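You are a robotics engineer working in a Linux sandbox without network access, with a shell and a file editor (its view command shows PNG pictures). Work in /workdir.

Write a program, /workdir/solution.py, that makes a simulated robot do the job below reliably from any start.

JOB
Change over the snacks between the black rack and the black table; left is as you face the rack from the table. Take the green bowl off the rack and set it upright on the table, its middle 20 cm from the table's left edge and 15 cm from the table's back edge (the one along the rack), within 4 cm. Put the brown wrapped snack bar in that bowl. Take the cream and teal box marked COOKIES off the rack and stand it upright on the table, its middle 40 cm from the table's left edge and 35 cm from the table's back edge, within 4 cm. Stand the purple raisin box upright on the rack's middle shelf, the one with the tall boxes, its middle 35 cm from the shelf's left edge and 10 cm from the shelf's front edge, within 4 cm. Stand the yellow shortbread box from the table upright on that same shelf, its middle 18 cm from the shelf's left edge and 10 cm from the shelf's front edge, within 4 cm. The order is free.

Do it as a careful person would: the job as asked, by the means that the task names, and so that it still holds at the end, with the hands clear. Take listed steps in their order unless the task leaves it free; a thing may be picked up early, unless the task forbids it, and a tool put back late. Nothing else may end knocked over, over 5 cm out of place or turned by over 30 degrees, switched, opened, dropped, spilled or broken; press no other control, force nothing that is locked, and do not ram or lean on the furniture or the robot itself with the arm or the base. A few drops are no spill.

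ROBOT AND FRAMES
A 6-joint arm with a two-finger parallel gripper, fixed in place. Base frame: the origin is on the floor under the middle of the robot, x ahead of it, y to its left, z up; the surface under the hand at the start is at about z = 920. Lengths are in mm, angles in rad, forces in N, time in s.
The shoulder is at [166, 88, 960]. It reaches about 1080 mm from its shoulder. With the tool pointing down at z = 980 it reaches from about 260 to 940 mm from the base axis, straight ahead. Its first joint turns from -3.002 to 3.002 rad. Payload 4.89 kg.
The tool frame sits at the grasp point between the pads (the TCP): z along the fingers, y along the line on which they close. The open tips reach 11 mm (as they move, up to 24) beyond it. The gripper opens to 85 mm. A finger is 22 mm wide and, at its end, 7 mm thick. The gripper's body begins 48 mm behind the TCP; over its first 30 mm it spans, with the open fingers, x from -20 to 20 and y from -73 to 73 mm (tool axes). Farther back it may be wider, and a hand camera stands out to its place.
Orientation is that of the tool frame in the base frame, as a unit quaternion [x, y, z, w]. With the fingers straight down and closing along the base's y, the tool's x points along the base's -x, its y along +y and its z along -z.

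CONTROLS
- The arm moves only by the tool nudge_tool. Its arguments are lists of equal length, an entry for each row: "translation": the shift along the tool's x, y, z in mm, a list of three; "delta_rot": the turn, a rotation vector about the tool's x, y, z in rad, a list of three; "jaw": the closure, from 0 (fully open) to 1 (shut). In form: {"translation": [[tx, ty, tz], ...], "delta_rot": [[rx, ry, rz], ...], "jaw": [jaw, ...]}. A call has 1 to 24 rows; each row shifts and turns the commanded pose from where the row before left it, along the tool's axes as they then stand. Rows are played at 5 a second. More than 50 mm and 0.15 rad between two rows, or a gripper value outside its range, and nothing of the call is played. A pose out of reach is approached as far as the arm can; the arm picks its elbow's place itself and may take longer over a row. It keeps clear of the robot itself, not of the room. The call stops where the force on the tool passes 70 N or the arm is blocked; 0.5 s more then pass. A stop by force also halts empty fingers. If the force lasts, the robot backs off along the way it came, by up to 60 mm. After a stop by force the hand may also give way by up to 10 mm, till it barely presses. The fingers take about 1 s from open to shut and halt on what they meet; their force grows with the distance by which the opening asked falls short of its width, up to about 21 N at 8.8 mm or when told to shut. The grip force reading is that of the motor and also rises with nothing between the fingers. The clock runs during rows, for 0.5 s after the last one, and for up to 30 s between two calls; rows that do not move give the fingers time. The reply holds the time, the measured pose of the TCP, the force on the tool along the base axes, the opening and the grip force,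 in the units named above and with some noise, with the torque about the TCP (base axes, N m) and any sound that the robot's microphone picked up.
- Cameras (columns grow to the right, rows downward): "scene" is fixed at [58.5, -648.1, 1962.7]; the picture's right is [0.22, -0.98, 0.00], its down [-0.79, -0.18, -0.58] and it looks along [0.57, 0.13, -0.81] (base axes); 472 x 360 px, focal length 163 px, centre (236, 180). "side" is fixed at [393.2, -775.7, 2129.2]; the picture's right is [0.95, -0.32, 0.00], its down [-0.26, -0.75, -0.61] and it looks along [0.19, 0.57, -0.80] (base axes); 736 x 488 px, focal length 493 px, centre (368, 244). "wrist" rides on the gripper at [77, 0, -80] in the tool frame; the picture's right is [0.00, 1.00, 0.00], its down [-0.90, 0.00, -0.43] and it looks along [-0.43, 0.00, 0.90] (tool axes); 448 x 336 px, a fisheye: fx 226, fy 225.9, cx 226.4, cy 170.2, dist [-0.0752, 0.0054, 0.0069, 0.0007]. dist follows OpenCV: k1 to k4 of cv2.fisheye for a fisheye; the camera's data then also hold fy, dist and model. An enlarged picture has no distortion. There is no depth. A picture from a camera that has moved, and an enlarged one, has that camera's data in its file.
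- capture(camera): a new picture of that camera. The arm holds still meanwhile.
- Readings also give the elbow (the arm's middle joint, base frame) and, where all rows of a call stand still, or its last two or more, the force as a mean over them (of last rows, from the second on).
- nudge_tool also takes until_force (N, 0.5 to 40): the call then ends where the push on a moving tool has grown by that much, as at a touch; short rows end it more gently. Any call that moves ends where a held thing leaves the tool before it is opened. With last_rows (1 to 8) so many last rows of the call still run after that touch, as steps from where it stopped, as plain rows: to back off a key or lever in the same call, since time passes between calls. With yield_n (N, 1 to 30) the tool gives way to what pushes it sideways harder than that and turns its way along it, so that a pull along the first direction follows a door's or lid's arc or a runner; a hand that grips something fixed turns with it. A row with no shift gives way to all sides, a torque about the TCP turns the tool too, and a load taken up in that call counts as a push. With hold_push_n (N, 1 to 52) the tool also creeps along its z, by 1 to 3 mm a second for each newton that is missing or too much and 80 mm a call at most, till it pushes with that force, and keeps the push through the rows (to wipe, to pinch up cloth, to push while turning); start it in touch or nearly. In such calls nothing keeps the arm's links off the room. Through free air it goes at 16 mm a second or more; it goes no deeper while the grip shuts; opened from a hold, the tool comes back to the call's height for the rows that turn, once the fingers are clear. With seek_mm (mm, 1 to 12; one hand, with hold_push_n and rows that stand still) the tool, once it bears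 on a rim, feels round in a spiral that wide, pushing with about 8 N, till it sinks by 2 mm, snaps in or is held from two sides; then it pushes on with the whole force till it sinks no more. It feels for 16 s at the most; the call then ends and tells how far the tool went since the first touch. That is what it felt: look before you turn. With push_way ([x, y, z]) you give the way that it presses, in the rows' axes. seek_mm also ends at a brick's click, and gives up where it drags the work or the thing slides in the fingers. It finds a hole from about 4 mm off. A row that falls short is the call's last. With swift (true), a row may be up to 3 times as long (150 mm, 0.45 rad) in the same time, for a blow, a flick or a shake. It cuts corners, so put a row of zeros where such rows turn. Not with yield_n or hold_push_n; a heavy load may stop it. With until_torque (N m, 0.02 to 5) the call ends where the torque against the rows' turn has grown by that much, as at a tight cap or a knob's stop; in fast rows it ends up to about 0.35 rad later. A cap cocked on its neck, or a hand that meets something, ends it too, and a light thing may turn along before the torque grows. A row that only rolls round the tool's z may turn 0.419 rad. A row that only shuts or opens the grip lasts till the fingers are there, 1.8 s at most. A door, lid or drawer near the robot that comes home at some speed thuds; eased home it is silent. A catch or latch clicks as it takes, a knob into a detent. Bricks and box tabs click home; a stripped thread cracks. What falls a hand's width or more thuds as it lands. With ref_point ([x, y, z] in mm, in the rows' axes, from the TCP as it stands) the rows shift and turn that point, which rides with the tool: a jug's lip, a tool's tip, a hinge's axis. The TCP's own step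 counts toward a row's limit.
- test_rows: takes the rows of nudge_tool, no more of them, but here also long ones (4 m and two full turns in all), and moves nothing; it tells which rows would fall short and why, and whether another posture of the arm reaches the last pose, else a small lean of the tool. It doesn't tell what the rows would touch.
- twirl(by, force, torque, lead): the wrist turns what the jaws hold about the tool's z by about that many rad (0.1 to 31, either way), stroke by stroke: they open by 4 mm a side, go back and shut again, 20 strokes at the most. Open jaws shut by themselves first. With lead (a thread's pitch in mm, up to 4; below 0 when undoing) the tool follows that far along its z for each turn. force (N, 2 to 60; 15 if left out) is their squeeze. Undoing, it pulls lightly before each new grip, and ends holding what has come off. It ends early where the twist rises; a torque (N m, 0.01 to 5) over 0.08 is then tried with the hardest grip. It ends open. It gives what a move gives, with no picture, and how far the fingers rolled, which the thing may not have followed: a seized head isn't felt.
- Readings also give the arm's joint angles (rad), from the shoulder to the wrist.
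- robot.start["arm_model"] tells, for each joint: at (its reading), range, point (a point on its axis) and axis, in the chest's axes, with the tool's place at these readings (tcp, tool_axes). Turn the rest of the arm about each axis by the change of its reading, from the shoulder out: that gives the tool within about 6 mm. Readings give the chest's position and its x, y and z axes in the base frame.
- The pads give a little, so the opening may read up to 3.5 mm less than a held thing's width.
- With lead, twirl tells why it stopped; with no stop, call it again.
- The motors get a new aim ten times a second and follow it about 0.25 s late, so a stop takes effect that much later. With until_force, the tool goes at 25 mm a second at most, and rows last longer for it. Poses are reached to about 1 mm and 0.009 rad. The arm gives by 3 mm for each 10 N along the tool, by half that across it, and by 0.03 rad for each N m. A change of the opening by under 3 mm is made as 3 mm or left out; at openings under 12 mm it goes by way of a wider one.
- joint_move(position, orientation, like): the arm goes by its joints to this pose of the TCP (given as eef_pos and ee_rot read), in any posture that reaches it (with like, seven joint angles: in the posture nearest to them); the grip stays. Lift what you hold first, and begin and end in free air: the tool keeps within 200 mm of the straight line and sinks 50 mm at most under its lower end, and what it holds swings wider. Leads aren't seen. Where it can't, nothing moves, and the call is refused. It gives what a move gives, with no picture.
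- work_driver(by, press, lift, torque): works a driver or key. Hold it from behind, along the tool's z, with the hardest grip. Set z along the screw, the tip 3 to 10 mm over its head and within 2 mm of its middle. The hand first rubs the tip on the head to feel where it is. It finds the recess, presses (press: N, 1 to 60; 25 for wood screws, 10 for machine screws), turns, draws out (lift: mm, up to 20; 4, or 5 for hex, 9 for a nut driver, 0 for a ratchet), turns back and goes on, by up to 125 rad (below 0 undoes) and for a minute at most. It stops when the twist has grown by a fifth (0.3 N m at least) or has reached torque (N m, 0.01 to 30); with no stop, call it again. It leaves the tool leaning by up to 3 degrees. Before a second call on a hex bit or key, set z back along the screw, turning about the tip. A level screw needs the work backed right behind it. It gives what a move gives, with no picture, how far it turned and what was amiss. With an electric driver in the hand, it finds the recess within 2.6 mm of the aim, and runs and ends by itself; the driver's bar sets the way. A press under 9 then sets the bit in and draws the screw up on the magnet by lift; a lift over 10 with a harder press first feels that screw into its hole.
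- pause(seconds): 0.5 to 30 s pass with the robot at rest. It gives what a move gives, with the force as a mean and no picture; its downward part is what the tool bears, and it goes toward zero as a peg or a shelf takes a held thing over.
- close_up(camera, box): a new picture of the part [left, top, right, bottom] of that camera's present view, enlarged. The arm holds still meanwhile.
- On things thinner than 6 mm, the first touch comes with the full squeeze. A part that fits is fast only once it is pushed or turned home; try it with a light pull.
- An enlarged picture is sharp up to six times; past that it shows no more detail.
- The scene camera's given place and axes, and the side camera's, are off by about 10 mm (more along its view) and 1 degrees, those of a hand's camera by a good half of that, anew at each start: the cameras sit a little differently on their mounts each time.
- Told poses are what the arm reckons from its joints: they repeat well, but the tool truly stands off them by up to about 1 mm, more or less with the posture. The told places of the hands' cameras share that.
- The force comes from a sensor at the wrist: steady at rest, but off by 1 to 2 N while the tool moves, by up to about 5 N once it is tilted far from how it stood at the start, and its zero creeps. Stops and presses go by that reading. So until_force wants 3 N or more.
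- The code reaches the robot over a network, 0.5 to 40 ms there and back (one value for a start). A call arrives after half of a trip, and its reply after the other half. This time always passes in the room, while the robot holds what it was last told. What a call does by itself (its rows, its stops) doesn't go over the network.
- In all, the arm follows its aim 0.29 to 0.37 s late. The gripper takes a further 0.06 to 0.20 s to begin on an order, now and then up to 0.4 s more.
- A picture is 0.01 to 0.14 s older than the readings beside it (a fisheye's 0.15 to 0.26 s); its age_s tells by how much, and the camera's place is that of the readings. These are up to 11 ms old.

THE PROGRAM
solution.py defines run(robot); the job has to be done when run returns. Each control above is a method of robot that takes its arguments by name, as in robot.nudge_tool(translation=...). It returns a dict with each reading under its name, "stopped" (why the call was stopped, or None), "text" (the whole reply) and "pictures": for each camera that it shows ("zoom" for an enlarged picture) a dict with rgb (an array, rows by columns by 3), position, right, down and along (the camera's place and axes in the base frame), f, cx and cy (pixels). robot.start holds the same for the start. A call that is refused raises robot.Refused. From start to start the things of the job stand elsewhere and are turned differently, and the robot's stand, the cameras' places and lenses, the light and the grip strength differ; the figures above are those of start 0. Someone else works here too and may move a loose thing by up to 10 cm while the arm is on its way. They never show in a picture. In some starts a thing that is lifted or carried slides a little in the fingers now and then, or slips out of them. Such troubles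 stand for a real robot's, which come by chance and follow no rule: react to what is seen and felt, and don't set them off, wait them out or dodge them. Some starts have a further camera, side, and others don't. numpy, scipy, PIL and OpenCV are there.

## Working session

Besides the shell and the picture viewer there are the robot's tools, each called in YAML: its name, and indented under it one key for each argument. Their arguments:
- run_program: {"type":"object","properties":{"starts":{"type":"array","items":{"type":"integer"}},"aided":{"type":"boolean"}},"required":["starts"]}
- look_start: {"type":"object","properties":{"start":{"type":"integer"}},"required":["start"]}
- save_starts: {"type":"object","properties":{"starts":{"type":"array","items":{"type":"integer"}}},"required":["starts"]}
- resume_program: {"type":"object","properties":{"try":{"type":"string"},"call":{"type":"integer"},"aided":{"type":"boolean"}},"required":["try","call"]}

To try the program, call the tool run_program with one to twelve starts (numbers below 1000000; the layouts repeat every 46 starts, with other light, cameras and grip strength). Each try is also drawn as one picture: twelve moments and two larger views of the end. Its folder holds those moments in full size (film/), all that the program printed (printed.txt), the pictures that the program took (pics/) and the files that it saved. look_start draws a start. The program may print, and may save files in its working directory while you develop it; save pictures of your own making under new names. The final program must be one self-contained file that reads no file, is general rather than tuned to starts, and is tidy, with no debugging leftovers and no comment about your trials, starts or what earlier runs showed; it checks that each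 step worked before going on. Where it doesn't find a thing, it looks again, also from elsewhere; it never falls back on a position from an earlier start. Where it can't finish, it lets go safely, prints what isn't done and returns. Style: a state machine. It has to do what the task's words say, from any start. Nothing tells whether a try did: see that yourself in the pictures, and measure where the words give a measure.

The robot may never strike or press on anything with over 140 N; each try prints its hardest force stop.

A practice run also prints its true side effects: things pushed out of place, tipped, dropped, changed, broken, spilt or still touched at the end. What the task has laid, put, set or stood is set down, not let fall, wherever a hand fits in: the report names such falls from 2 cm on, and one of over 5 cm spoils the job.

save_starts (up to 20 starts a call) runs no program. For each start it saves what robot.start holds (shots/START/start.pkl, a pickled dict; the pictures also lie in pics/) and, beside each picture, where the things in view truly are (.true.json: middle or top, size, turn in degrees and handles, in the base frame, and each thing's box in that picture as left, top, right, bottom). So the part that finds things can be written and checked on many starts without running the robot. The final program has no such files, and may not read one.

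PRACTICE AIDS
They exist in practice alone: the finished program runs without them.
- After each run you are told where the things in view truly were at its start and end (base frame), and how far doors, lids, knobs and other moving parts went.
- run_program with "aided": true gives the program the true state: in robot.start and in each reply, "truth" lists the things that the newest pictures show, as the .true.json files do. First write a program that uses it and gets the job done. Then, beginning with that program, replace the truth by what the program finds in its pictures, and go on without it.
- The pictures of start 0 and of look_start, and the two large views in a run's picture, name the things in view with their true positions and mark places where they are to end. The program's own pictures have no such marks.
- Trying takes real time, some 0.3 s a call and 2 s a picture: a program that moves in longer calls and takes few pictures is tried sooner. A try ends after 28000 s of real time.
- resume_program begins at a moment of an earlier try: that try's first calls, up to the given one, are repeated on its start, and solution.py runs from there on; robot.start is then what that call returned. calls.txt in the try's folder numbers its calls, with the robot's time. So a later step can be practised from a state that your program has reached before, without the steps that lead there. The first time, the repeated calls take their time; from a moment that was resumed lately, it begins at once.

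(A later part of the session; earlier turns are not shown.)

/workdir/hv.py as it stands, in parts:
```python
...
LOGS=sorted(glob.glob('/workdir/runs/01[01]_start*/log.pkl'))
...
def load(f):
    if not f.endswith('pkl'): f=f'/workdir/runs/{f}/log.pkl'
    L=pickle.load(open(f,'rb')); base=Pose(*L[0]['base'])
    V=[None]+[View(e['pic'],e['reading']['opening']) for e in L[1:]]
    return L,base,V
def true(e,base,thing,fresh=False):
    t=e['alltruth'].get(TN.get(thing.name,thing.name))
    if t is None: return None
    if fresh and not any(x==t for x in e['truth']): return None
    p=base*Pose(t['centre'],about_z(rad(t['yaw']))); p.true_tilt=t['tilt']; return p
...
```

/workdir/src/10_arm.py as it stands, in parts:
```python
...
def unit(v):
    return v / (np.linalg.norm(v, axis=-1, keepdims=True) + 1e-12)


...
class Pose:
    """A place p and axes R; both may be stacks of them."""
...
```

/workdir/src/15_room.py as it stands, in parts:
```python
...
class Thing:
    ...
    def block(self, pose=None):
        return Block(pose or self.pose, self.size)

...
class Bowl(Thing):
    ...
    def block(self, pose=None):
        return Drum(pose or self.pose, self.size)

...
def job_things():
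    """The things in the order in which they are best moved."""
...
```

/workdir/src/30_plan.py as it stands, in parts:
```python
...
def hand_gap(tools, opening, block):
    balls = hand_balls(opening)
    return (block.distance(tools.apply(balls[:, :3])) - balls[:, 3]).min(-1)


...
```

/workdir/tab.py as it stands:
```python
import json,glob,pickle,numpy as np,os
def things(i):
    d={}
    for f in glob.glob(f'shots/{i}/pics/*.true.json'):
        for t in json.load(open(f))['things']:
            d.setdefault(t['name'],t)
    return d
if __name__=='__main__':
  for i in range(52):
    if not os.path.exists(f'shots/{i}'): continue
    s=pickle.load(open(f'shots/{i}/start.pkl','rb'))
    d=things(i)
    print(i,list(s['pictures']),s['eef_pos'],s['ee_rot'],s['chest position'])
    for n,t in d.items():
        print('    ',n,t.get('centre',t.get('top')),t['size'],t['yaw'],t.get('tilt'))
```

```bash
cd /workdir && cat src/50_job.py
```

```text
# ----------------------------------------------------------------------------
# The job
# ----------------------------------------------------------------------------
class Job:
    """A state machine: each state is a method that returns the next one."""
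    GOAL_TOLERANCE = 27.0
    TRIES_EACH = 7

    def __init__(self, robot):
        self.robot, self.things, self.driver = robot, job_things(), Driver(robot)
        self.arm, self.planner, self.eyes = self.driver.arm, Planner(self.driver, self.things), Eyes(self.driver)
        self.bowl = self.things[0]
        self.tries, self.parked, self.troubles = Counter(), Counter(), 0
        self.thing = self.plan = self.hold = self.place = None

    def run(self):
        state = self.find_room
        while state is not None:
            try:
                state = state()
            except (Trouble, self.robot.Refused) as trouble:
                print(f"{state.__name__}: {trouble}")
                self.troubles += 1
                state = self.recover if self.troubles < 25 else self.give_up

    # States ------------------------------------------------------------------
    def find_room(self):
        """Draws the arm in, turns it to the table and finds the furniture."""
        self.driver.set_opening(FULL_OPENING)
        q = self.driver.joints
        self.fold_to(q[0], 0.0, 0.0)
        self.eyes.snap()
        for turn, lean, roll in ((0.0, 0.35, 0.0), (0.3, 0.2, 1.2)):
            target = self.eyes.guess_room().inverse().apply(vec(400, -200, TABLE_Z)[None])[0] - self.arm.pivot
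            self.fold_to(np.arctan2(target[1], target[0]) - 0.3 + turn, lean, roll)
            self.eyes.snap()
        self.arm.stand_in(self.eyes.guess_room())
        return self.survey

    def survey(self):
        """Looks over the table and the shelf, and fixes the furniture's place from these pictures."""
        for target, distance in (((250, -480, TABLE_Z), 520), ((380, -200, TABLE_Z), 520), ((330, 150, SHELF_Z), 480),
                                 ((450, 150, SHELF_Z + 50), 420)):
            self.look_at(vec(*target), distance, least_gap=45)
        self.arm.stand_in(self.eyes.fit_room())
        for thing in self.things:
            thing.pose = self.eyes.search(thing, self.eyes.views, self.things)
        return self.choose

    def choose(self):
        """Picks the next thing to move and plans how."""
        waiting = [thing for thing in self.things if not self.is_done(thing) and self.tries[thing] < self.TRIES_EACH]
        for make_room in (False, True):
            for thing in waiting:
                if isinstance(thing, Bar) and self.bowl in waiting and not make_room:
                    continue
                if not make_room:
                    self.locate(thing)
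                if thing.pose is None or self.is_done(thing):
                    continue
                self.thing, self.plan = thing, self.plan_for(thing, make_room)
                if self.plan is not None:
                    self.tries[thing] += 1
                    return self.approach
        return self.inspect

    def approach(self):
        """Takes the open hand to just before the thing, and looks whether it is still there."""
        thing, grip = self.thing, self.plan.grip
        self.driver.set_opening(thing.open_to)
        self.travel(self.plan.path, self.planner.space(thing.open_to))
        before = thing.pose
        thing.pose = self.eyes.follow_up(thing, [self.eyes.snap()], self.things)
        if thing.pose is None or thing.strayed(before) > 14:
            print(f"The {thing.name} is not where it was.")
            return self.choose
        grip.tool = grip.tool.shifted(thing.pose.apply(before.inverse().apply(grip.tool.p[None]))[0] - grip.tool.p)
        return self.take

    def take(self):
        """Closes in and grips."""
        thing, grip = self.thing, self.plan.grip
        self.driver.line(grip.tool.shifted(-grip.way_in * thing.run_up), 8)
        if self.driver.line(grip.tool, 5, until_force=6):
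            raise Trouble(f"the hand met something on its way to the {thing.name}")
        self.driver.squeeze(thing.width, thing.grip_force)
        if not self.is_holding(thing):
            raise Trouble(f"the fingers did not close on the {thing.name}")
        self.hold = grip.hold
        self.hold = self.eyes.in_hand(thing, self.hold, self.things)
        return self.lift

    def lift(self):
        thing = self.thing
        raised = self.planner.lift_off(thing, self.driver.tool, self.hold, self.plan.low)
        if raised is None:
            raise Trouble(f"there is no room to lift the {thing.name}")
        self.check(self.driver.line(raised, 6))
        return self.carry

    def carry(self):
        """Takes the held thing to just over its place."""
        thing, plan = self.thing, self.plan
        self.hold = self.eyes.in_hand(thing, self.hold, self.things)
        places = self.planner.places(thing, self.hold, plan.poses, plan.pose_cost, self.driver.joints, plan.low)
        for i in (0, 3, 12, 40):
            path = self.planner.carry_route(thing, self.hold, self.driver.joints, places[i], plan.low) \
                if i < len(places) else None
            if path is not None:
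                self.place = places[i]
                self.travel(path, self.planner.carrying(thing, self.hold), 0.7)
                return self.set_down
        raise Trouble(f"there is no way to carry the {thing.name}")

    def set_down(self):
        """Lowers the thing until it stands."""
        thing, place = self.thing, self.place
        self.hold = self.eyes.in_hand(thing, self.hold, self.things)
        stopped = self.driver.line(place.tool.shifted(UP * 12), 5, until_force=4)
        stopped = stopped or self.driver.line(place.tool.shifted(-UP * 14), 1.6, until_force=4)
        if not self.is_holding(thing):
            raise Trouble(f"the {thing.name} has left the fingers")
        if not stopped:
            raise Trouble(f"the {thing.name} did not touch down")
        return self.release

    def release(self):
        thing, place = self.thing, self.place
        self.driver.set_opening(thing.release_to, rows=4)
        thing.pose, self.hold = self.driver.tool * self.hold, None
        self.driver.line(self.driver.tool.shifted(place.after.p - place.tool.p), 10)
        self.driver.set_opening(FULL_OPENING)
        self.locate(thing)
        return self.choose

    def recover(self):
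        """Goes on with a thing that is still in the hand; else draws the hand back and looks anew."""
        if self.hold is not None and self.is_holding(self.thing):
            self.tries[self.thing] += 1
            if self.tries[self.thing] < self.TRIES_EACH:
                return self.carry
            return self.give_up
        self.hold = None
        if self.thing is not None:
            self.driver.set_opening(self.thing.open_to, rows=3)
            self.driver.line(self.driver.tool.backed(50), 8, until_force=10)
            self.driver.set_opening(FULL_OPENING)
        return self.choose

    def inspect(self):
        """Looks over the result; what is not right yet is taken up again."""
        return self.finish

    def give_up(self):
        return self.finish

    def finish(self):
        undone = [thing.name for thing in self.things if not self.is_done(thing)]
        print("Not done: " + ", ".join(undone) if undone else "All done.")

    # Helpers -----------------------------------------------------------------
    def is_done(self, thing):
        if thing.pose is None:
            return False
        if isinstance(thing, Bar):
            offset = thing.pose.p - self.bowl.pose.p if self.is_done(self.bowl) else vec(999, 0, 0)
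            return np.hypot(*offset[:2]) < 40 and 0 < offset[2] < 45
        offset = thing.pose.p - UP * thing.size[2] / 2 - thing.goal
        return thing.upright and np.hypot(*offset[:2]) < self.GOAL_TOLERANCE and abs(offset[2]) < 15

    def is_holding(self, thing):
        return self.driver.grip > 3 and max(thing.width - 9, 1.5) < self.driver.opening < thing.width + 7

    def check(self, stopped):
        if stopped:
            raise Trouble(stopped)
        if self.hold is not None and not self.is_holding(self.thing):
            raise Trouble(f"the {self.thing.name} has left the fingers")

    def plan_for(self, thing, make_room):
        """A transfer to the goal; failing that, one to a place from which the thing is easier to take."""
        plan = None if make_room else self.planner.transfer(thing, *self.planner.goal_poses(thing))
        awkward = isinstance(thing, Box) and thing.on_shelf
        if plan is None and (make_room or awkward) and self.parked[thing] < 3:
            parking = self.planner.parking_poses(thing)
            plan = self.planner.transfer(thing, *parking)
            if plan is None and awkward and thing.upright:
                plan = self.planner.transfer(thing, *parking, pinch=True)
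            self.parked[thing] += plan is not None
        return plan

    def travel(self, path, space, pace=1.0):
        self.check(self.driver.follow(path, pace * np.interp(space.gaps(path), [10, 50], [0.35, 0.95])))

    def fold_to(self, turn, lean, roll):
        """Moves among the drawn-in postures, which need no knowledge of the room."""
        space, q = Space(self.arm, [], FULL_OPENING), self.driver.joints
        goals = FOLDED + np.outer(np.arange(0, 1.5, 0.05), [1, 0, 0, 0, 0, 0]) + [turn, 0, 0, lean, 0, roll]
        goal = goals[np.argmax(space.gaps(goals) > 20)]
        self.travel(space.by_joints(q, goal), space)

    def look_at(self, target, distance, hidden=(), least_gap=28):
        """Takes a picture of a point from the best viewpoint that differs from those of the last pictures."""
        space = self.planner.space(self.driver.opening)
        views = self.planner.viewpoints(target, distance, space, hidden, least_gap, self.eyes.views[-2:])
        for i in (0, 10, 50):
            path = space.route(self.driver.joints, views.q[i], max(least_gap - 5, 24)) if i < len(views) else None
            if path is not None:
                self.travel(path, space)
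                break
        return self.eyes.snap(target)

    def locate(self, thing):
        """Looks at a thing where it was last seen and, failing that, looks for it."""
        if thing.pose is not None:
            views = [self.look_at(thing.pose.p, 300, [thing]) for _ in range(2)]
            thing.pose = self.eyes.follow_up(thing, views, self.things)


def run(robot):
    Job(robot).run()
```

```bash
cd /workdir && cat src/40_eyes.py src/42_fit.py src/44_find.py
```

```text
# ----------------------------------------------------------------------------
# Pictures
# ----------------------------------------------------------------------------
def pick(image, pixels):
    """Samples an image between its pixels."""
    flat = np.clip(pixels.reshape(-1, 2), -9, 9999).astype(np.float32)
    count = len(flat)
    flat = np.pad(flat, ((0, 1024 - count % 1024), (0, 0))).reshape(-1, 1024, 2)
    values = cv2.remap(image, flat, None, cv2.INTER_LINEAR, borderMode=cv2.BORDER_REPLICATE)
    return values.reshape(-1, *image.shape[2:])[:count].reshape(*pixels.shape[:-1], *image.shape[2:])


class View:
    """A picture with its camera. One from the hand knows which of its pixels show the hand itself."""

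    def __init__(self, picture, opening=None):
        self.rgb = np.ascontiguousarray(picture["rgb"])
        self.told = Pose(picture["position"], np.stack([picture["right"], picture["down"], picture["along"]], 1))
        self.camera = self.told
        self.focal, self.centre = vec(picture["f"], picture.get("fy", picture["f"])), vec(picture["cx"], picture["cy"])
        self.angles = np.linspace(0, 1.45, 600)
        if picture.get("model") == "fisheye":
            self.radii = self.angles * np.polyval([*picture["dist"][::-1], 1], self.angles ** 2)
        else:
            self.radii = np.tan(self.angles)
        self.free = np.zeros(self.rgb.shape[:2], np.float32)
        self.free[3:-3, 3:-3] = 1
        if opening is not None:
            self._mask_hand(opening)

    def _mask_hand(self, opening):
        rows, columns = np.indices(self.free.shape)
        rays = self.rays(np.stack([columns, rows], -1))
        balls = hand_balls(opening)
        for (*centre, _), radius in zip(balls, balls[:, 3] + 3):
            centre = (centre - CAMERA_ON_HAND.p) @ CAMERA_ON_HAND.R
            if centre[2] > radius:
                self.free[rays @ centre > np.sqrt(centre @ centre - radius ** 2)] = 0
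        self.free[3:] = np.minimum.accumulate(self.free[3:], axis=0)
        self.free[np.hypot(columns - self.centre[0], rows - self.centre[1]) > 0.96 * self.focal[0]] = 0

    def project(self, points):
        local = (points - self.camera.p) @ self.camera.R
        off_axis = np.hypot(local[..., 0], local[..., 1]) + 1e-9
        radius = np.interp(np.arctan2(off_axis, local[..., 2]), self.angles, self.radii, right=99)
        return local[..., :2] * (radius / off_axis)[..., None] * self.focal + self.centre

    def rays(self, pixels):
        """The directions of pixels in the camera's own frame."""
        offset = (pixels - self.centre) / self.focal
        angle = np.interp(np.linalg.norm(offset, axis=-1), self.radii, self.angles)[..., None]
        return np.concatenate([unit(offset) * np.sin(angle), np.cos(angle)], -1)

    def shows(self, points, blocks=()):
        """True for points that are in the picture and hidden neither by the hand nor by a block."""
        shown = pick(self.free, self.project(points)) > 0.99
        for block in blocks:
            shown[shown] = ~block.crosses(self.camera.p, points[shown])
        return shown

    @cached_property
    def tones(self):
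        """The logarithm of the colours: shade and colour cast only shift it."""
        return np.log(cv2.GaussianBlur(self.rgb.astype(np.float32), (0, 0), 0.7) + 10)

    @cached_property
    def features(self):
        grey = cv2.cvtColor(self.rgb, cv2.COLOR_RGB2GRAY)
        spots, marks = cv2.SIFT_create(600, contrastThreshold=0.012).detectAndCompute(grey, self.free.astype(np.uint8))
        return self.rays(np.array([spot.pt for spot in spots]).reshape(-1, 2)), marks


def mount_error(values):
    return Pose(values[:3], rotation(values[3:6] / 200))


def calibrate(views, start):
    """How the hand camera sits off its told place, from features that several views have in common."""
    pairs = []
    for i, j in combinations(range(len(views)), 2):
        (rays_a, marks_a), (rays_b, marks_b) = views[i].features, views[j].features
        if min(len(rays_a), len(rays_b)) > 1 and np.linalg.norm(views[i].told.p - views[j].told.p) > 40:
            for best, second in cv2.BFMatcher().knnMatch(marks_a, marks_b, 2):
                if best.distance < 0.78 * second.distance:
                    pairs.append((i, j, *rays_a[best.queryIdx], *rays_b[best.trainIdx]))
    if len(pairs) < 30:
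        return start
    pairs = np.array(pairs)
    told = Pose([view.told.p for view in views], [view.told.R for view in views])
    first, second = pairs[:, :2].T.astype(int)

    def misses(values):
        cameras = told * mount_error(values)
        a, b = ((cameras.R[k] @ rays[..., None])[..., 0] for k, rays in ((first, pairs[:, 2:5]), (second, pairs[:, 5:])))
        baseline = unit(cameras.p[second] - cameras.p[first])
        across_a, across_b = np.cross(baseline, a), np.cross(baseline, b)
        off_plane = (across_a * b).sum(1) / np.sqrt((across_a ** 2 + across_b ** 2).sum(1) + 1e-3)
        return np.concatenate([views[0].focal[0] * off_plane, np.tile(values / 25, 3)])

    values = start
    for scale in (3, 1, 0.4):
        values = least_squares(misses, values, loss="cauchy", f_scale=scale).x
    return values


def find_table(views):
    """The base's rough pose in the room: the table is a grey oblong amid the green of floor and walls."""
    cell, count = 12.0, 360
    x, y = grid(*[(np.arange(count) - count / 2) * cell] * 2)
    plane = np.stack([x, y, 0 * x + TABLE_Z], 1).reshape(count, count, 3)
    plans = []
    for view in views:
        shown = view.shows(plane) & (np.linalg.norm(plane - view.camera.p, axis=-1) < 4 * (view.camera.p[2] - TABLE_Z))
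        green = cv2.GaussianBlur(view.tones @ vec(-0.35, 1, -0.65), (0, 0), 1)
        green -= np.percentile(green[view.free > 0], 12)
        plans.append(np.where(shown, np.clip(pick(green, view.project(plane)), 0, 0.13), np.nan).astype(np.float32))
    long, deep = round(TABLE_LENGTH / cell), round(TABLE_DEPTH / cell)
    left, back = (count // 2 + a.astype(int) for a in grid(np.arange(8, 55), np.arange(0, deep)))
    right, front = left + long, back - deep
    found = []
    for yaw in rad(np.arange(0, 360, 2.0)):
        turn = cv2.getRotationMatrix2D((count / 2, count / 2), np.degrees(yaw), 1)
        turned = np.array([cv2.warpAffine(plan, turn, plan.shape, borderValue=np.nan) for plan in plans])
        rise_x, rise_y = (np.nansum(np.roll(turned, -2, axis) - np.roll(turned, 2, axis), 0) for axis in (1, 2))
        ends, sides = np.cumsum(rise_x, 1), np.cumsum(rise_y, 0)
        floor = np.nansum(np.maximum(turned - 0.06, 0), 0).cumsum(0).cumsum(1)
        score = (ends[right, back] - ends[right, front] - ends[left, back] + ends[left, front]
                 + sides[right, back] - sides[left, back] - sides[right, front] + sides[left, front]
                 - 0.12 * (floor[right, back] - floor[left, back] - floor[right, front] + floor[left, front]))
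        i = np.argmax(score)
        found.append((score[i], yaw, count / 2 - left[i], count / 2 - back[i]))
    _, yaw, x, y = max(found)
    return Pose(vec(x, y, 0) * cell, about_z(yaw))


# ----------------------------------------------------------------------------
# Fitting shapes to pictures
# ----------------------------------------------------------------------------
class Shape:
    """The edges of a convex body as points, each with its direction and the normals of its two faces."""

    def __init__(self, corners, spacing):
        hull, rows = ConvexHull(corners), []
        for face, others in enumerate(hull.neighbors):
            for k, other in enumerate(others):
                normals = hull.equations[[face, other], :3]
                if face < other and normals[0] @ normals[1] < 0.999:
                    a, b = corners[np.delete(hull.simplices[face], k)]
                    count = max(round(np.linalg.norm(b - a) / spacing), 1)
                    rows += [(a + (b - a) * (i + 0.5) / count, unit(b - a), *normals) for i in range(count)]
        self.points, self.along, self.first, self.second = np.array(rows).transpose(1, 0, 2)
        self.crease = (self.first * self.second).sum(1) < 0.3

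    def seen_from(self, eye, pose):
        """The edges of the posed body (or a stack of them) as an eye sees them.

        out is the way across an edge that shows as a turn of 1 rad; rim marks the silhouette.
        """
        sight = self.points - pose.inverse().apply(eye[None])
        first, second = (sight * self.first).sum(-1) < 0, (sight * self.second).sum(-1) < 0
        out = unit(np.cross(self.along, sight)) * np.linalg.norm(sight, axis=-1, keepdims=True)
        out *= np.sign((out * (self.first + self.second)).sum(-1, keepdims=True))
        turned = Pose(0 * pose.p, pose.R)
        return Options(points=pose.apply(self.points), out=turned.apply(out), rim=first ^ second,
                       along=turned.apply(self.along), seen=(first ^ second) | (first & second & self.crease))


def edge_profiles(view, edges, reach, likeness):
    """For each edge point and each offset across it, in pixels, how much the picture looks like that edge."""
    offsets = np.arange(-reach - 6, reach + 7) / view.focal[0]
    across = edges.points[:, None] + offsets[:, None] * edges.out[:, None]
    length = edges.along * np.maximum(np.linalg.norm(edges.out, axis=1, keepdims=True) / view.focal[0], 1)
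    pixels = view.project(across + np.multiply.outer([-4, -2, 0, 2, 4], length)[:, :, None])
    step = np.linalg.norm(np.gradient(pick(view.tones, pixels).mean(0), axis=1), axis=-1)
    profile = step / (step + 0.035)
    if likeness is not None:
        like = uniform_filter1d(pick(likeness, pixels[2]), 5, axis=1)
        profile += 0.7 * edges.rim[:, None] * np.maximum(np.roll(like, 3, 1) - np.roll(like, -3, 1), -0.3)
    return np.where(pick(view.free, pixels[2]) > 0.99, profile, 0.3)[:, 6:-6]


def settle(shape, pose, views, blocks, moves, pivot, spans, likeness=lambda view: None):
    """Moves a body until its edges lie on those in the pictures; gives its pose, the fit and the points seen.

    moves are the ways in which it is free, each a shift and a turn about the pivot, to be taken by up to each span.
    """
    steps = np.stack(grid(*[np.linspace(-1, 1, 13 if len(moves) > 2 else 25)] * len(moves)), 1)
    fit, count = 0.0, 0
    for span in spans:
        total, count = np.zeros(len(steps)), 0
        for view in views:
            edges = shape.seen_from(view.camera.p, pose)
            edges = edges[edges.seen & view.shows(edges.points, blocks)]
            if len(edges.points) < 6:
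                continue
            shifts = moves[:, None, :3] + np.cross(moves[:, None, 3:], edges.points - pivot)
            gains = span * view.focal[0] * (shifts * edges.out).sum(-1) / (edges.out ** 2).sum(-1)
            reach = int(min(np.abs(gains).sum(0).max(), 70)) + 2
            profiles = edge_profiles(view, edges, reach, likeness(view))
            slack = int(np.median(np.abs(gains).max(0)) / 12) * 2 + 1
            profiles = (profiles + maximum_filter1d(profiles, slack, axis=1)) / 2
            rows = np.broadcast_to(np.arange(len(profiles)), (len(steps), len(profiles)))
            total += pick(profiles.astype(np.float32), np.stack([steps @ gains + reach, rows], -1)).sum(1)
            count += len(profiles)
        if count == 0:
            break
        best = np.argmax(total / count - 0.002 * (steps ** 2).sum(1))
        move, fit = span * steps[best] @ moves, total[best] / count
        pose = Pose(pivot + move[:3], rotation(move[3:])) * pose.shifted(-pivot)
        pivot = pivot + move[:3]
    return pose, fit, count


def level_moves(radius):
    """The ways in which a body is free on a level top: the turn moves points at that radius as far as a shift."""
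    return np.array([[1, 0, 0, 0, 0, 0], [0, 1, 0, 0, 0, 0], [0, 0, 0, 0, 0, 1 / radius]], float)


# ----------------------------------------------------------------------------
# Finding the things
# ----------------------------------------------------------------------------
TOPS = {TABLE_Z: ((25, 900), (-TABLE_DEPTH + 25, -15)), SHELF_Z: ((-40, 620), (SHELF_FRONT + 10, 450))}
SCREENS = [SHELF] + RACK[1:2] + RACK[3:]


def places_on(top, spacing):
    x, y = grid(*[np.arange(*limits, spacing) for limits in TOPS[top]])
    return np.stack([x, y, 0 * x + top], 1)


def top_tones(view, top):
    """The tones of the table's or the shelf's top in a view."""
    places = places_on(top, 18)
    return pick(view.tones, view.project(places[view.shows(places, SCREENS)]))


class Finder:
    """Finds one thing by its colours and its shape."""

    def __init__(self, thing, cast):
        self.thing, self.cast, self.maps = thing, cast, {}
        self.fine, self.rough = Shape(thing.corners(), 7), Shape(thing.corners(), 35)
        self.inside = np.stack(grid(*np.outer(thing.size, [-0.36, -0.12, 0.12, 0.36])), 1)
        self.inside = self.inside[::3] * ([0.75, 0.75, 1] if isinstance(thing, Bowl) else 1)

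    def colours(self, view, top):
        """Two maps of a view: where it has the thing's own hues, and where it looks like the thing at all."""
        if (view, top) not in self.maps:
            tones = view.tones - self.cast
            chroma = tones[..., ::2] - tones[..., 1:2]
            hued = 0
            for hue in self.thing.hues:
                along, across = chroma @ unit(hue), chroma @ unit(hue[::-1] * [1, -1])
                strength = np.clip(along / np.linalg.norm(hue) * 3.3 - 0.5, 0, 1)
                hued = np.maximum(hued, strength * np.exp(-(across / (0.03 + 0.22 * np.abs(along))) ** 2))
            ground = top_tones(view, top)
            level = np.median(ground if len(ground) > 40 else view.tones[view.free > 0])
            pale = np.clip((view.tones.mean(-1) - level - 0.12) / 0.35, 0, 1)
            pale *= np.exp(-(np.linalg.norm(chroma - [0, -0.03], axis=-1) / 0.19) ** 4)
            self.maps[view, top] = np.dstack([hued, np.maximum(hued, self.thing.pale * pale)]).astype(np.float32)
        return self.maps[view, top]

    def coverage(self, points, views, top, blocks, wanted=None):
        """The two colour maps, averaged over the last axis of the points where views show them, and how much that is."""
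        total, weight = np.zeros((*points(views[0]).shape[:-2], 2)), 0
        for view in views:
            shown = view.shows(points(view), blocks) & (True if wanted is None else wanted(view))
            values = pick(self.colours(view, top), view.project(points(view)))
            total, weight = total + (values * shown[..., None]).mean(-2), weight + shown.mean(-1)
        return total / (weight[..., None] + 0.05), weight

    def silhouette(self, poses, views, top, blocks):
        """How well poses part the thing's colours from the rest; and the share of its own hues within."""
        inside = poses.apply(self.inside)
        within, weight = self.coverage(lambda view: inside, views, top, blocks)
        edges = {view: self.rough.seen_from(view.camera.p, poses) for view in views}
        rings = {view: e.points + 12 * unit(e.out) for view, e in edges.items()}
        around, _ = self.coverage(rings.get, views, top, blocks, lambda view: edges[view].rim)
        return (within[..., 1] - 0.6 * around[..., 1]) * np.minimum(weight / 0.6, 1), within[..., 0]

    def guesses(self, places, attitude, views, blocks, count):
        """A few unlike poses over the places that the colours speak for."""
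        top, height = places[0, 2], np.abs(attitude[2]) @ self.thing.size
        columns = places[:, None] + np.outer([0.15, 0.4, 0.65, 0.9], UP * height)
        within, weight = self.coverage(lambda view: columns, views, top, blocks)
        places = places[np.argsort(-(within[:, 1] + 0.3 * within[:, 0]) * np.minimum(weight, 1))[:220]]
        index, yaw = grid(range(len(places)), [0] if isinstance(self.thing, Bowl) else rad(np.arange(0, 180, 15)))
        poses = Pose(places[index.astype(int)] + UP * height / 2, about_z(yaw) @ attitude)
        score, hued = self.silhouette(poses, views, top, blocks)
        score, found = score + np.minimum(hued, 0.12), []
        for _ in range(count):
            best = np.argmax(score)
            found.append(poses[best])
            score[np.linalg.norm(poses.p - poses.p[best], axis=1) + 70 * np.abs(wrap(yaw - yaw[best], np.pi)) < 30] = -9
        return found

    def refine(self, pose, views, blocks, spans=(18, 7, 2.5)):
        """The pose with its edges fitted, and how far it is to be trusted."""
        top = SHELF_Z if pose.p[2] > SHELF_Z else TABLE_Z
        moves = level_moves(self.thing.size[0] / 2)[:2 if isinstance(self.thing, Bowl) else 3]
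        pose, fit, count = settle(self.fine, pose, views, blocks, moves, pose.p, spans,
                                  lambda view: self.colours(view, top)[..., 1].copy())
        score, hued = self.silhouette(pose, views, top, blocks)
        return Options(pose=pose, fit=fit, count=count, score=score, hued=hued)
```

```bash
cd /workdir && cat hv.py dev_truth_eyes.py dev_tail.py mk_aided.sh; echo ------; cat r3.py; echo -----; cat t1.py
```

```text
import os; os.environ.setdefault('OMP_NUM_THREADS','1')
import glob,pickle,time,sys
for f in sorted(glob.glob('/workdir/src/*.py')): exec(compile(open(f).read(),f,'exec'))
np.set_printoptions(suppress=True,precision=1,linewidth=200)
cv2.setNumThreads(1)
LOGS=sorted(glob.glob('/workdir/runs/01[01]_start*/log.pkl'))
TN={'green bowl':'bowl'}
def load(f):
    if not f.endswith('pkl'): f=f'/workdir/runs/{f}/log.pkl'
    L=pickle.load(open(f,'rb')); base=Pose(*L[0]['base'])
    V=[None]+[View(e['pic'],e['reading']['opening']) for e in L[1:]]
    return L,base,V
def true(e,base,thing,fresh=False):
    t=e['alltruth'].get(TN.get(thing.name,thing.name))
    if t is None: return None
    if fresh and not any(x==t for x in e['truth']): return None
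    p=base*Pose(t['centre'],about_z(rad(t['yaw']))); p.true_tilt=t['tilt']; return p
def save(ims,f='v/a.png',cols=4,s=1):
    ims=[cv2.resize(m,None,fx=s,fy=s,interpolation=cv2.INTER_AREA if s<1 else cv2.INTER_CUBIC) if s!=1 else m for m in ims]
    ims=ims+[0*ims[0]]*(-len(ims)%cols)
    cv2.imwrite(f,np.concatenate([np.concatenate(ims[i:i+cols],1) for i in range(0,len(ims),cols)])[...,::-1])
MOUNTS=pickle.load(open('/workdir/mounts.pkl','rb')) if os.path.exists('/workdir/mounts.pkl') else {}
def loadc(f):
    if not f.endswith('pkl'): f=f'/workdir/runs/{f}/log.pkl'
    L,base,V=load(f); m=mount_error(MOUNTS[f])
    for v in V[1:]: v.camera=base*v.told*m
    return L,base,V
def dots(im,v,P,col,s=1):
    for x,y in v.project(P):
        if abs(x)<999 and abs(y)<999: cv2.circle(im,(int(round((x+.5)*s*16-8)),int(round((y+.5)*s*16-8))),10,col,-1,cv2.LINE_AA,4)
def up(v,s=1,g=0.7): return cv2.resize((255*(v.rgb/255.)**g).astype('uint8'),None,fx=s,fy=s,interpolation=cv2.INTER_CUBIC)

import pickle
np.set_printoptions(suppress=True,precision=2,linewidth=200)
TN={'green bowl':'bowl'}
class DV:
    pass
class Eyes:
    def __init__(s,driver):
        s.d=driver; s.r=driver.robot; s.views=[]; s.log=[]; s.tr={}
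        T=[t for t in s.r.start['truth'] if t['name']=='black table'][0]
        s.base=(Pose(vec(*T['top'][:2],0),about_z(rad(T['yaw'])))*Pose([-737.2,414.5,0])).inverse(); s.upd(s.r.start['truth'])
        s.log.append(dict(start=s.r.start,base=(s.base.p,s.base.R)))
    def upd(s,truth):
        for t in truth:
            if 'centre' in t and not(t['name']=='bowl' and t['centre'][2]>1580): s.tr[t['name']]=t
    def snap(s,target=None,tag=None):
        import inspect
        r=s.r.capture(camera='wrist'); p=r['pictures']['wrist']; s.upd(r['truth'])
        v=DV(); v.camera=Pose(p['position'],np.stack([p['right'],p['down'],p['along']],1)); s.views.append(v)
        J=JOB[0]
        s.log.append(dict(pic=p,truth=r['truth'],alltruth=dict(s.tr),reading={k:x for k,x in s.d.reading.items() if k not in('pictures','truth','text')},state=J.state_name,thing=J.thing and J.thing.name,target=target,hold=J.hold and (J.hold.p,J.hold.R),
             caller=[f.function for f in inspect.stack()[1:4]],poses={t.name:t.pose and (t.pose.p,t.pose.R) for t in J.things}))
        return v
    def guess_room(s): return s.base
    fit_room=guess_room
    def true(s,thing):
        t=s.tr.get(TN.get(thing.name,thing.name))
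        if t is None: return None
        R=about_z(rad(t['yaw']))
        if t['tilt']>25: print('   !! truth tilted',t); R=R@rotation([rad(t['tilt']),0,0])
        return s.base*Pose(t['centre'],R)
    def search(s,thing,views,things): return s.true(thing)
    def follow_up(s,thing,views,things):
        for o in things:
            if o is not thing and o.pose is not None and s.true(o) is not None and np.linalg.norm(s.true(o).p-o.pose.p)>8: print('   !! other moved',o.name,o.pose.p,s.true(o).p); o.pose=s.true(o)
        p=s.true(thing)
        if np.linalg.norm(p.p-thing.pose.p)>6: print('   moved',thing.name,thing.pose.p,'->',p.p,'dyaw %.0f'%np.degrees(wrap(p.yaw-thing.pose.yaw,np.pi)))
        if abs(wrap(p.yaw-thing.pose.yaw))>np.pi/2: p=p*Pose([0,0,0],about_z(np.pi))
        return p
    def in_hand(s,thing,hold,things):
        s.snap(); t=s.tr[TN.get(thing.name,thing.name)]; p=s.d.tool.inverse().apply(s.base.apply(np.array([t['centre']])))[0]
        e=s.d.tool*hold
        if np.linalg.norm(p-hold.p)>4 or abs(t['tilt']-np.degrees(e.tilt))>3: print('   hand',JOB[0].state_name,thing.name,'rel',p.round(),'exp',hold.p.round(),'tilt',t['tilt'],'exp %.0f'%np.degrees(e.tilt),'foot',t['foot_top_z'][0],'op',s.d.opening,'gf',s.d.grip)
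        return Pose(p,hold.R)
JOB=[]

def run(robot):
    import time,traceback
    j=Job(robot); JOB.append(j); t0=time.time()
    def wrapst(name):
        f=getattr(j,name)
        def g():
            j.state_name=name; n=f()
            if name=='choose' and j.plan is not None and n.__name__=='approach':
                z=j.plan.grip.tool.R[:,2]; print(f'[{j.driver.reading["t"]:.0f}] {j.thing.name} az{np.degrees(np.arctan2(z[1],z[0])):.0f} dip{np.degrees(np.arcsin(-z[2])):.0f} cam{j.plan.grip.tool.R[2,0]:.1f} cost{j.plan.grip.cost:.0f} low{j.plan.low} to {j.plan.place.pose.p.round()}')
            return n
        g.__name__=name; setattr(j,name,g)
    for n in 'find_room survey choose approach take lift carry set_down release recover inspect give_up finish'.split(): wrapst(n)
    play=j.driver.play
    def play2(tools,jaws=None,**o):
        r=play(tools,jaws,**o); d=j.driver
        if (r and not o) or (not r and np.linalg.norm(d.tool.p-tools.p[-1])>6): print('   PLAY',r,d.tool.p,'aim',tools.p[-1],'q',d.joints,d.reading['text'][:260].replace(chr(10),' '))
        return r
    j.driver.play=play2
    try: j.run()
    except Exception: traceback.print_exc()
    print('t',j.driver.reading['t'],'real %.0f'%(time.time()-t0),'pics',len(j.eyes.log))
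    pickle.dump(j.eyes.log,open('log.pkl','wb'))
cat src/00*.py src/1*.py src/2*.py src/3*.py dev_truth_eyes.py src/50_job.py dev_tail.py > solution.py; python -m py_compile solution.py
------
from hv import *
def slab(x,y,z): return np.stack(grid(x,y,z),1)
TT=Shape(slab((0,TABLE_LENGTH),(-TABLE_DEPTH,0),(TABLE_Z-1,TABLE_Z)),14)
rng=np.random.default_rng(0); ims=[]
for f in LOGS:
    L,base,V=loadc(f); o=[]
    for ids in (range(1,6),range(1,8),range(1,16)):
      vs=[V[i] for i in ids if L[i]['hold'] is None]
      for k in range(2):
        p0=Pose([*rng.uniform(-30,30,2),0],about_z(rng.uniform(-.03,.03)))
        t=time.time(); p,fit,n=settle(TT,p0,vs,[SHELF]+RACK[1:]+STOCK[3:],level_moves(700),vec(300,-400,920),(45,16,6,3))
        o.append('%s %.2f %.2f'%(p.p[:2],np.degrees(p.yaw),fit))
    print(f[-15:-8],' | '.join(o),'%.1f'%(time.time()-t))
-----
from hv import *
def cast_of(V):
    c=np.concatenate([top_tones(v,TABLE_Z) for v in V]); return np.median(c-c[:,1:2],0)
def err(p,q,t):
    d=(p.p-q.p)@q.R; return '%3.0f %3.0f %3.0f'%(d[0],d[1],0 if isinstance(t,Bowl) else np.degrees(wrap(p.yaw-q.yaw,np.pi)))
if __name__=='__main__':
  for f in LOGS:
    L,base,V=loadc(f); T=job_things(); cast=cast_of(V[1:6]); o=[]; t0=time.time()
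    for t in T:
        F=Finder(t,cast); vs=V[6:8] if t.on_shelf else V[1:6]
        G=[F.refine(g,vs,SCREENS) for g in F.guesses(places_on(t.home_z,13),np.eye(3),vs,SCREENS,3)]
        g=max(G,key=lambda g:g.fit+g.score); q=true(L[7],base,t)
        o.append('%s f%.2f s%.2f h%.2f'%(err(g.pose,q,t),g.fit,g.score,g.hued))
    print(f[-10:-8],'|'.join(o),'%.0f'%(time.time()-t0))
```

```bash
cd /workdir && cat t2.py; echo -----; cat t4.py; echo ----; cat p1.py offl.py; echo
```

```text
from t1 import *
rng=np.random.default_rng(0)
def cases(L):
    i=8
    while i<len(L):
        e=L[i]
        if e['caller'][0]=='look_at':
            yield 'pair',[i,i+1]; i+=2
        else:
            if e['caller'][0]=='approach': yield 'pre',[i]
            i+=1
def which(L,ids,T):
    e=L[ids[0]]
    if e['target'] is None: return [t for t in T if t.name==e['thing']][0]
    return min(T,key=lambda t:np.linalg.norm(e['poses'][t.name][0]-e['target']))
def job(f):
    L,base,V=loadc(f); T=job_things(); cast=cast_of(V[1:6]); out=[]
    for kind,ids in cases(L):
        t=which(L,ids,T); q=true(L[ids[-1]],base,t); vs=[V[i] for i in ids]
        if isinstance(t,Bar) and q.p[2]>945: continue
        F=Finder(t,cast); top=SHELF_Z if q.p[2]>SHELF_Z else TABLE_Z
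        blocks=SCREENS+[o.block(true(L[ids[-1]],base,o)) for o in T if o is not t]
        P=places_on(top,12); P=P[np.linalg.norm((P-q.p)[:,:2],axis=1)<170]
        G=[F.refine(g,vs,blocks) for g in F.guesses(P,np.eye(3),vs,blocks,4)]
        G.append(F.refine(Pose(q.p+[*rng.normal(0,3,2),0],about_z(q.yaw+rng.normal(0,.03))),vs,blocks,(9,3)))
        row=[]
        for g in G:
            d=(g.pose.p-q.p)@q.R; row.append((d[0],d[1],0 if isinstance(t,Bowl) else np.degrees(wrap(g.pose.yaw-q.yaw,np.pi)),g.fit,g.score,g.hued,g.count))
        out.append((f.split('/')[-2],kind,ids[0],t.name,top,np.array(row)))
    return out
if __name__=='__main__':
    from multiprocessing import Pool
    R=sum(Pool(2).map(job,LOGS),[]); pickle.dump(R,open('t2.pkl','wb'))
-----
from t1 import *
from t2 import which,cases
rng=np.random.default_rng(0)
def stat(F,p,v,blocks,top):
    t=F.thing; moves=level_moves(t.size[0]/2)[:2 if isinstance(t,Bowl) else 3]
    p,fit,n=settle(F.fine,p,[v],blocks,moves,p.p,(5,2))
    e=F.fine.seen_from(v.camera.p,p); e=e[e.seen&v.shows(e.points,blocks)]
    if len(e.points)<10: return 0,0,0,0
    P=edge_profiles(v,e,6,None); peak=P[:,5:8].max(1); side=np.minimum(P[:,:3].mean(1),P[:,-3:].mean(1))
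    P2=edge_profiles(v,e,1,F.colours(v,top)[...,1].copy())
    return fit,((peak>0.5)&(peak>=P[:,2:11].max(1)-0.03)).mean(),(peak-(P[:,:3].mean(1)+P[:,-3:].mean(1))/2).mean(),P2.max(1).mean()
def job(f):
    L,base,V=loadc(f); T=job_things(); cast=cast_of(V[1:6]); out=[]
    for kind,ids in cases(L):
        if kind!='pre': continue
        t=which(L,ids,T); q=true(L[ids[-1]],base,t); v=V[ids[0]]; F=Finder(t,cast); top=SHELF_Z if q.p[2]>SHELF_Z else TABLE_Z
        if np.linalg.norm(L[ids[0]]['poses'][t.name][0]-q.p)>10: continue
        blocks=SCREENS+[o.block(true(L[ids[-1]],base,o)) for o in T if o is not t]
        for k in range(3): out.append((t.name,0,stat(F,Pose(q.p+[*rng.normal(0,2,2),0],about_z(q.yaw+rng.normal(0,.015))),v,blocks,top),f[-19:-8],ids[0]))
        for k in range(10): d=rng.uniform(22,100); out.append((t.name,d,stat(F,Pose(q.p+d*heading(rng.uniform(0,7)),about_z(q.yaw+rng.normal(0,.02))),v,blocks,top),f[-19:-8],ids[0]))
    return out
if __name__=='__main__':
    from multiprocessing import Pool
    R=sum(Pool(2).map(job,LOGS),[]); np.set_printoptions(precision=2)
    for n in [t.name for t in job_things()]:
        a=np.array([r[2] for r in R if r[0]==n and r[1]==0]); b=np.array([r[2] for r in R if r[0]==n and r[1]>0])
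        print(n[:5],'right min',a.min(0),'p5',np.percentile(a,5,0),'p50',np.median(a,0),'| wrong p50',np.median(b,0),'p97',np.percentile(b,97,0),'max',b.max(0))
----
from offl import *
for i in eval(sys.argv[1]):
    d,th,pl=setup(i); q=FOLDED.copy(); q[0]=max(-d.arm.base.yaw-.2,-1.3); setq(d,q); s=f'{i}:'; t0=time.time()
    todo=list(th); n=0
    while todo and n<9:
        n+=1; done=False
        for t in todo:
            if t.name=='snack bar' and th[0] in todo: continue
            t1=time.time(); p=pl.transfer(t,*pl.goal_poses(t)); tag=''
            if p is None and t.name!='snack bar':
                p=pl.transfer(t,*pl.parking_poses(t)); tag='PARK'
            if p is None and t.name=='cookie box':
                p=pl.transfer(t,*pl.parking_poses(t),pinch=True); tag='PINCH'
            if p is None: s+=f' [{t.name[:5]} NO]'; continue
            sk=np.degrees(wrap(np.arctan2(p.grip.tool.R[1,1],p.grip.tool.R[0,1])-t.pose.yaw-np.pi/2,np.pi))
            s+=f' [{t.name[:5]}{tag} {p.grip.cost:.0f}+{p.place.cost:.0f}'+(f' sk{sk:.0f}' if 'bowl' not in t.name else '')+f' d{np.degrees(np.arcsin(-p.grip.tool.R[2,2])):.0f} {time.time()-t1:.0f}s]'
            t.pose=p.place.pose; setq(d,d.arm.inverse(p.place.after)[0])
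            if not tag: todo.remove(t)
            done=True; break
        if not done: s+=' STUCK'; break
    print(s,f'{time.time()-t0:.0f}s',flush=True)
import glob,pickle,time,sys
def load_src(upto='99'):
    return ''.join(open(f).read() for f in sorted(glob.glob('/workdir/src/*.py')) if f.split('/')[-1][:2]<=upto)
exec(compile(load_src(),'all','exec'))
from tab import things as _things
np.set_printoptions(suppress=True,precision=2,linewidth=170)
TN={'green bowl':'bowl'}
def true_room(i):
    T=_things(i%46)['black table']; return Pose(vec(*T['top'][:2],0),about_z(rad(T['yaw'])))*Pose([-737.2,414.5,0])
class FakeRobot:
    def __init__(s,i): s.start=pickle.load(open(f'/workdir/shots/{i}/start.pkl','rb'))
def setup(i):
    d=Driver(FakeRobot(i%46)); base=true_room(i).inverse(); d.arm.stand_in(base); th=job_things(); tr=_things(i%46)
    for t in th: r=tr[TN.get(t.name,t.name)]; t.pose=base*Pose(r['centre'],about_z(rad(r['yaw'])))
    return d,th,Planner(d,th)
def setq(d,q):
    d.reading=dict(d.reading); d.reading['joint angles']=np.insert(q,2,0)
def desc(tool):
    z=tool.R[:,2]; return f'az{np.degrees(np.arctan2(z[1],z[0])):.0f} dip{np.degrees(np.arcsin(-z[2])):.0f} cam{tool.R[2,0]:.1f}'
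```

```bash
cd /workdir && cat > t6.py <<'EOF'
from t1 import *
from t2 import which,cases
for f in LOGS:
    L=pickle.load(open(f,'rb')); base=Pose(*L[0]['base']); T=job_things()
    for i in range(2,len(L)):
        for t in T:
            a,b=true(L[i-1],base,t),true(L[i],base,t)
            if a is None or b is None or L[i]['hold'] is not None or L[i-1]['hold'] is not None: continue
            if np.linalg.norm(a.p-b.p)>15:
                tools=[base*Pose(e['reading']['eef_pos'],Rotation.from_quat(e['reading']['ee_rot']).as_matrix()) for e in (L[i-1],L[i])]
                z=unit(tools[1].R[:,2]*[1,1,0]); d=b.p-a.p
                print(f[-19:-8],i,t.name[:5],L[i]['caller'][0],'d',d.round(),'along %.0f across %.0f'%(d@z,np.cross(z,d)[2]),'tcp dist before %.0f now %.0f'%(np.linalg.norm(tools[0].p-a.p),np.linalg.norm(tools[1].p-a.p)),'gap new %.0f'%hand_gap(tools[1],L[i]['reading']['opening'],t.block(b)))
EOF
python t6.py; grep -h -A3 "left the\|PLAY" runs/01[01]_*/printed.txt | cut -c1-260 | head -40
```

```text
011_start27 10 green approach d [-14.  99.   0.] along 99 across 14 tcp dist before 219 now 118 gap new 105
011_start45 26 short approach d [-1. 76.  0.] along 76 across 1 tcp dist before 204 now 94 gap new 60
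/011_start7 10 green approach d [-63. -10.   0.] along -45 across 46 tcp dist before 204 now 110 gap new 8
carry: stopped in row 9: the held thing left the tool; the commanded pose is now the measured one
   moved green bowl [ 319.2  268.5 1290. ] -> [ 332.2  184.5 1290. ] dyaw 14
[91] green bowl az85 dip55 cam-0.0 cost10 lowFalse to [ 200. -150.  944.]
take: the fingers did not close on the green bowl
--
   PLAY stopped in row 19: the held thing left the tool; the commanded pose is now the measured one [ 585.45 -424.12 1132.3 ] aim [ 582.7  -424.64 1127.37] q [-1.18  0.82  0.84  1.55  0.3  -1.68] t: 147.6 eef_pos: [700.9, -593.5, 1132.3] ee_rot: [-0.169, 0.786
carry: stopped in row 19: the held thing left the tool; the commanded pose is now the measured one
   moved cookie box [ 481.93  199.98 1327.  ] -> [ 597.9  -420.86  982.  ] dyaw -4
[172] cookie box az69 dip55 cam-0.6 cost0 lowFalse to [ 400. -350.  982.]
[237] shortbread box az45 dip50 cam0.6 cost30 lowFalse to [  99.  126. 1302.]
   PLAY stopped in row 1: the held thing left the tool; the commanded pose is now the measured one [ 538.01 -194.38  982.8 ] aim [ 538.15 -194.38  983.2 ] q [-0.76  0.71  1.29  2.56  1.11  2.52] t: 256.7 eef_pos: [829.8, -397.5, 982.8] ee_rot: [0.939, 0.0, 0.3
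[310] raisin box az84 dip21 cam-0.9 cost2 lowFalse to [ 269.  139. 1332.]
[374] snack bar az-4 dip75 cam-0.3 cost10 lowFalse to [ 193. -151.  964.]
All done.
--
   PLAY stopped in row 3: the held thing left the tool; the commanded pose is now the measured one [ 440.7  186.2 1369.4] aim [ 440.3  186.2 1368.4] q [-1.22  0.58  0.82  2.5   1.09 -0.24] t: 139.8 eef_pos: [585.7, -720.5, 1369.4] ee_rot: [0.28, 0.791, -0.183,
[200] shortbread box az90 dip45 cam-0.7 cost8 lowFalse to [  99.  139. 1302.]
[280] raisin box az-49 dip15 cam-1.0 cost2 lowFalse to [ 269.  139. 1332.]
[354] snack bar az68 dip90 cam-0.0 cost0 lowFalse to [ 192. -152.  964.]
--
   PLAY stopped in row 6: the held thing left the tool; the commanded pose is now the measured one [ 482.8  123.  1358. ] aim [ 483.1  123.1 1357.5] q [-1.43  0.94  0.36  2.42  0.51  2.75] t: 157.1 eef_pos: [523.5, -812.6, 1358.0] ee_rot: [0.767, -0.127, 0.62,
   hand take cookie box rel [-18.   0.  62.] exp [-19.   0.  56.] tilt 0 exp 0 foot 1265.0 op 33.7 gf 13.1
[218] shortbread box az82 dip45 cam-0.7 cost11 lowFalse to [  99.  139. 1302.]
[288] raisin box az-24 dip18 cam-1.0 cost13 lowFalse to [ 269.  139. 1332.]
   PLAY stopped in row 7: the held thing left the tool; the commanded pose is now the measured one [ 227.1 -326.8 1034.9] aim [ 227.6 -327.1 1034.6] q [-1.65  0.31  2.37  3.92  1.89  0.11] t: 306.1 eef_pos: [73.7, -556.9, 1034.9] ee_rot: [0.678, 0.439, -0.493,
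   hand take raisin box rel [38. -0. 38.] exp [39. -0. 33.] tilt 0 exp 0 foot 920.0 op 34.0 gf 13.5
[362] snack bar az-2 dip75 cam-0.3 cost4 lowFalse to [ 191. -151.  964.]
All done.
--
   PLAY stopped in row 8: the held thing left the tool; the commanded pose is now the measured one [ 512.1   84.5 1309.8] aim [ 511.5   84.  1309.5] q [ 0.3   1.05  0.26  2.51  0.64 -0.31] t: 115.3 eef_pos: [841.9, 584.0, 1309.8] ee_rot: [-0.462, 0.63, 0.369, 
   PLAY stopped in row 3: the held thing left the tool; the commanded pose is now the measured one [ 512.    84.3 1309.8] aim [ 512.1   84.5 1309.8] q [ 0.3   1.05  0.27  2.51  0.64 -0.31] t: 117.5 eef_pos: [841.8, 583.8, 1309.8] ee_rot: [-0.464, 0.628, 0.37, 
   hand take cookie box rel [-36.  20.  83.] exp [-33.   0.  67.] tilt 0 exp 0 foot 1265.0 op 36.4 gf 15.7
   hand carry cookie box rel [-32.  17.  86.] exp [-36.  20.  83.] tilt 4 exp 0 foot 1265.0 op 36.1 gf 13.9
   hand set_down cookie box rel [-30.  -2.  91.] exp [-32.  17.  86.] tilt 5 exp 0 foot 1265.0 op 34.7 gf 7.3
--
   PLAY stopped in row 5: the held thing left the tool; the commanded pose is now the measured one [ 527.2  136.6 1327.1] aim [ 527.7  136.7 1326.9] q [-1.43  1.01  0.27  2.23  0.37  2.55] t: 161.8 eef_pos: [537.1, -807.0, 1327.1] ee_rot: [0.776, -0.064, 0.625
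   PLAY stopped in row 2: the held thing left the tool; the commanded pose is now the measured one [ 526.8  136.6 1327.5] aim [ 526.9  136.6 1327.5] q [-1.43  1.01  0.26  2.22  0.37  2.54] t: 164.3 eef_pos: [537.1, -806.6, 1327.5] ee_rot: [0.776, -0.062, 0.626
   hand take cookie box rel [16. -1. 77.] exp [15.  0. 69.] tilt 0 exp 0 foot 1265.0 op 33.2 gf 17.9
[220] cookie box az71 dip45 cam-0.7 cost15 lowFalse to [ 400. -350.  982.]
   PLAY stopped in row 3: the held thing left the tool; the commanded pose is now the measured one [ 290.6  111.5 1376.1] aim [ 290.6  110.9 1376. ] q [-1.29  0.28  0.95  1.76  0.95 -0.79] t: 238.0 eef_pos: [512.0, -570.4, 1376.1] ee_rot: [0.152, 0.911, -0.062
```

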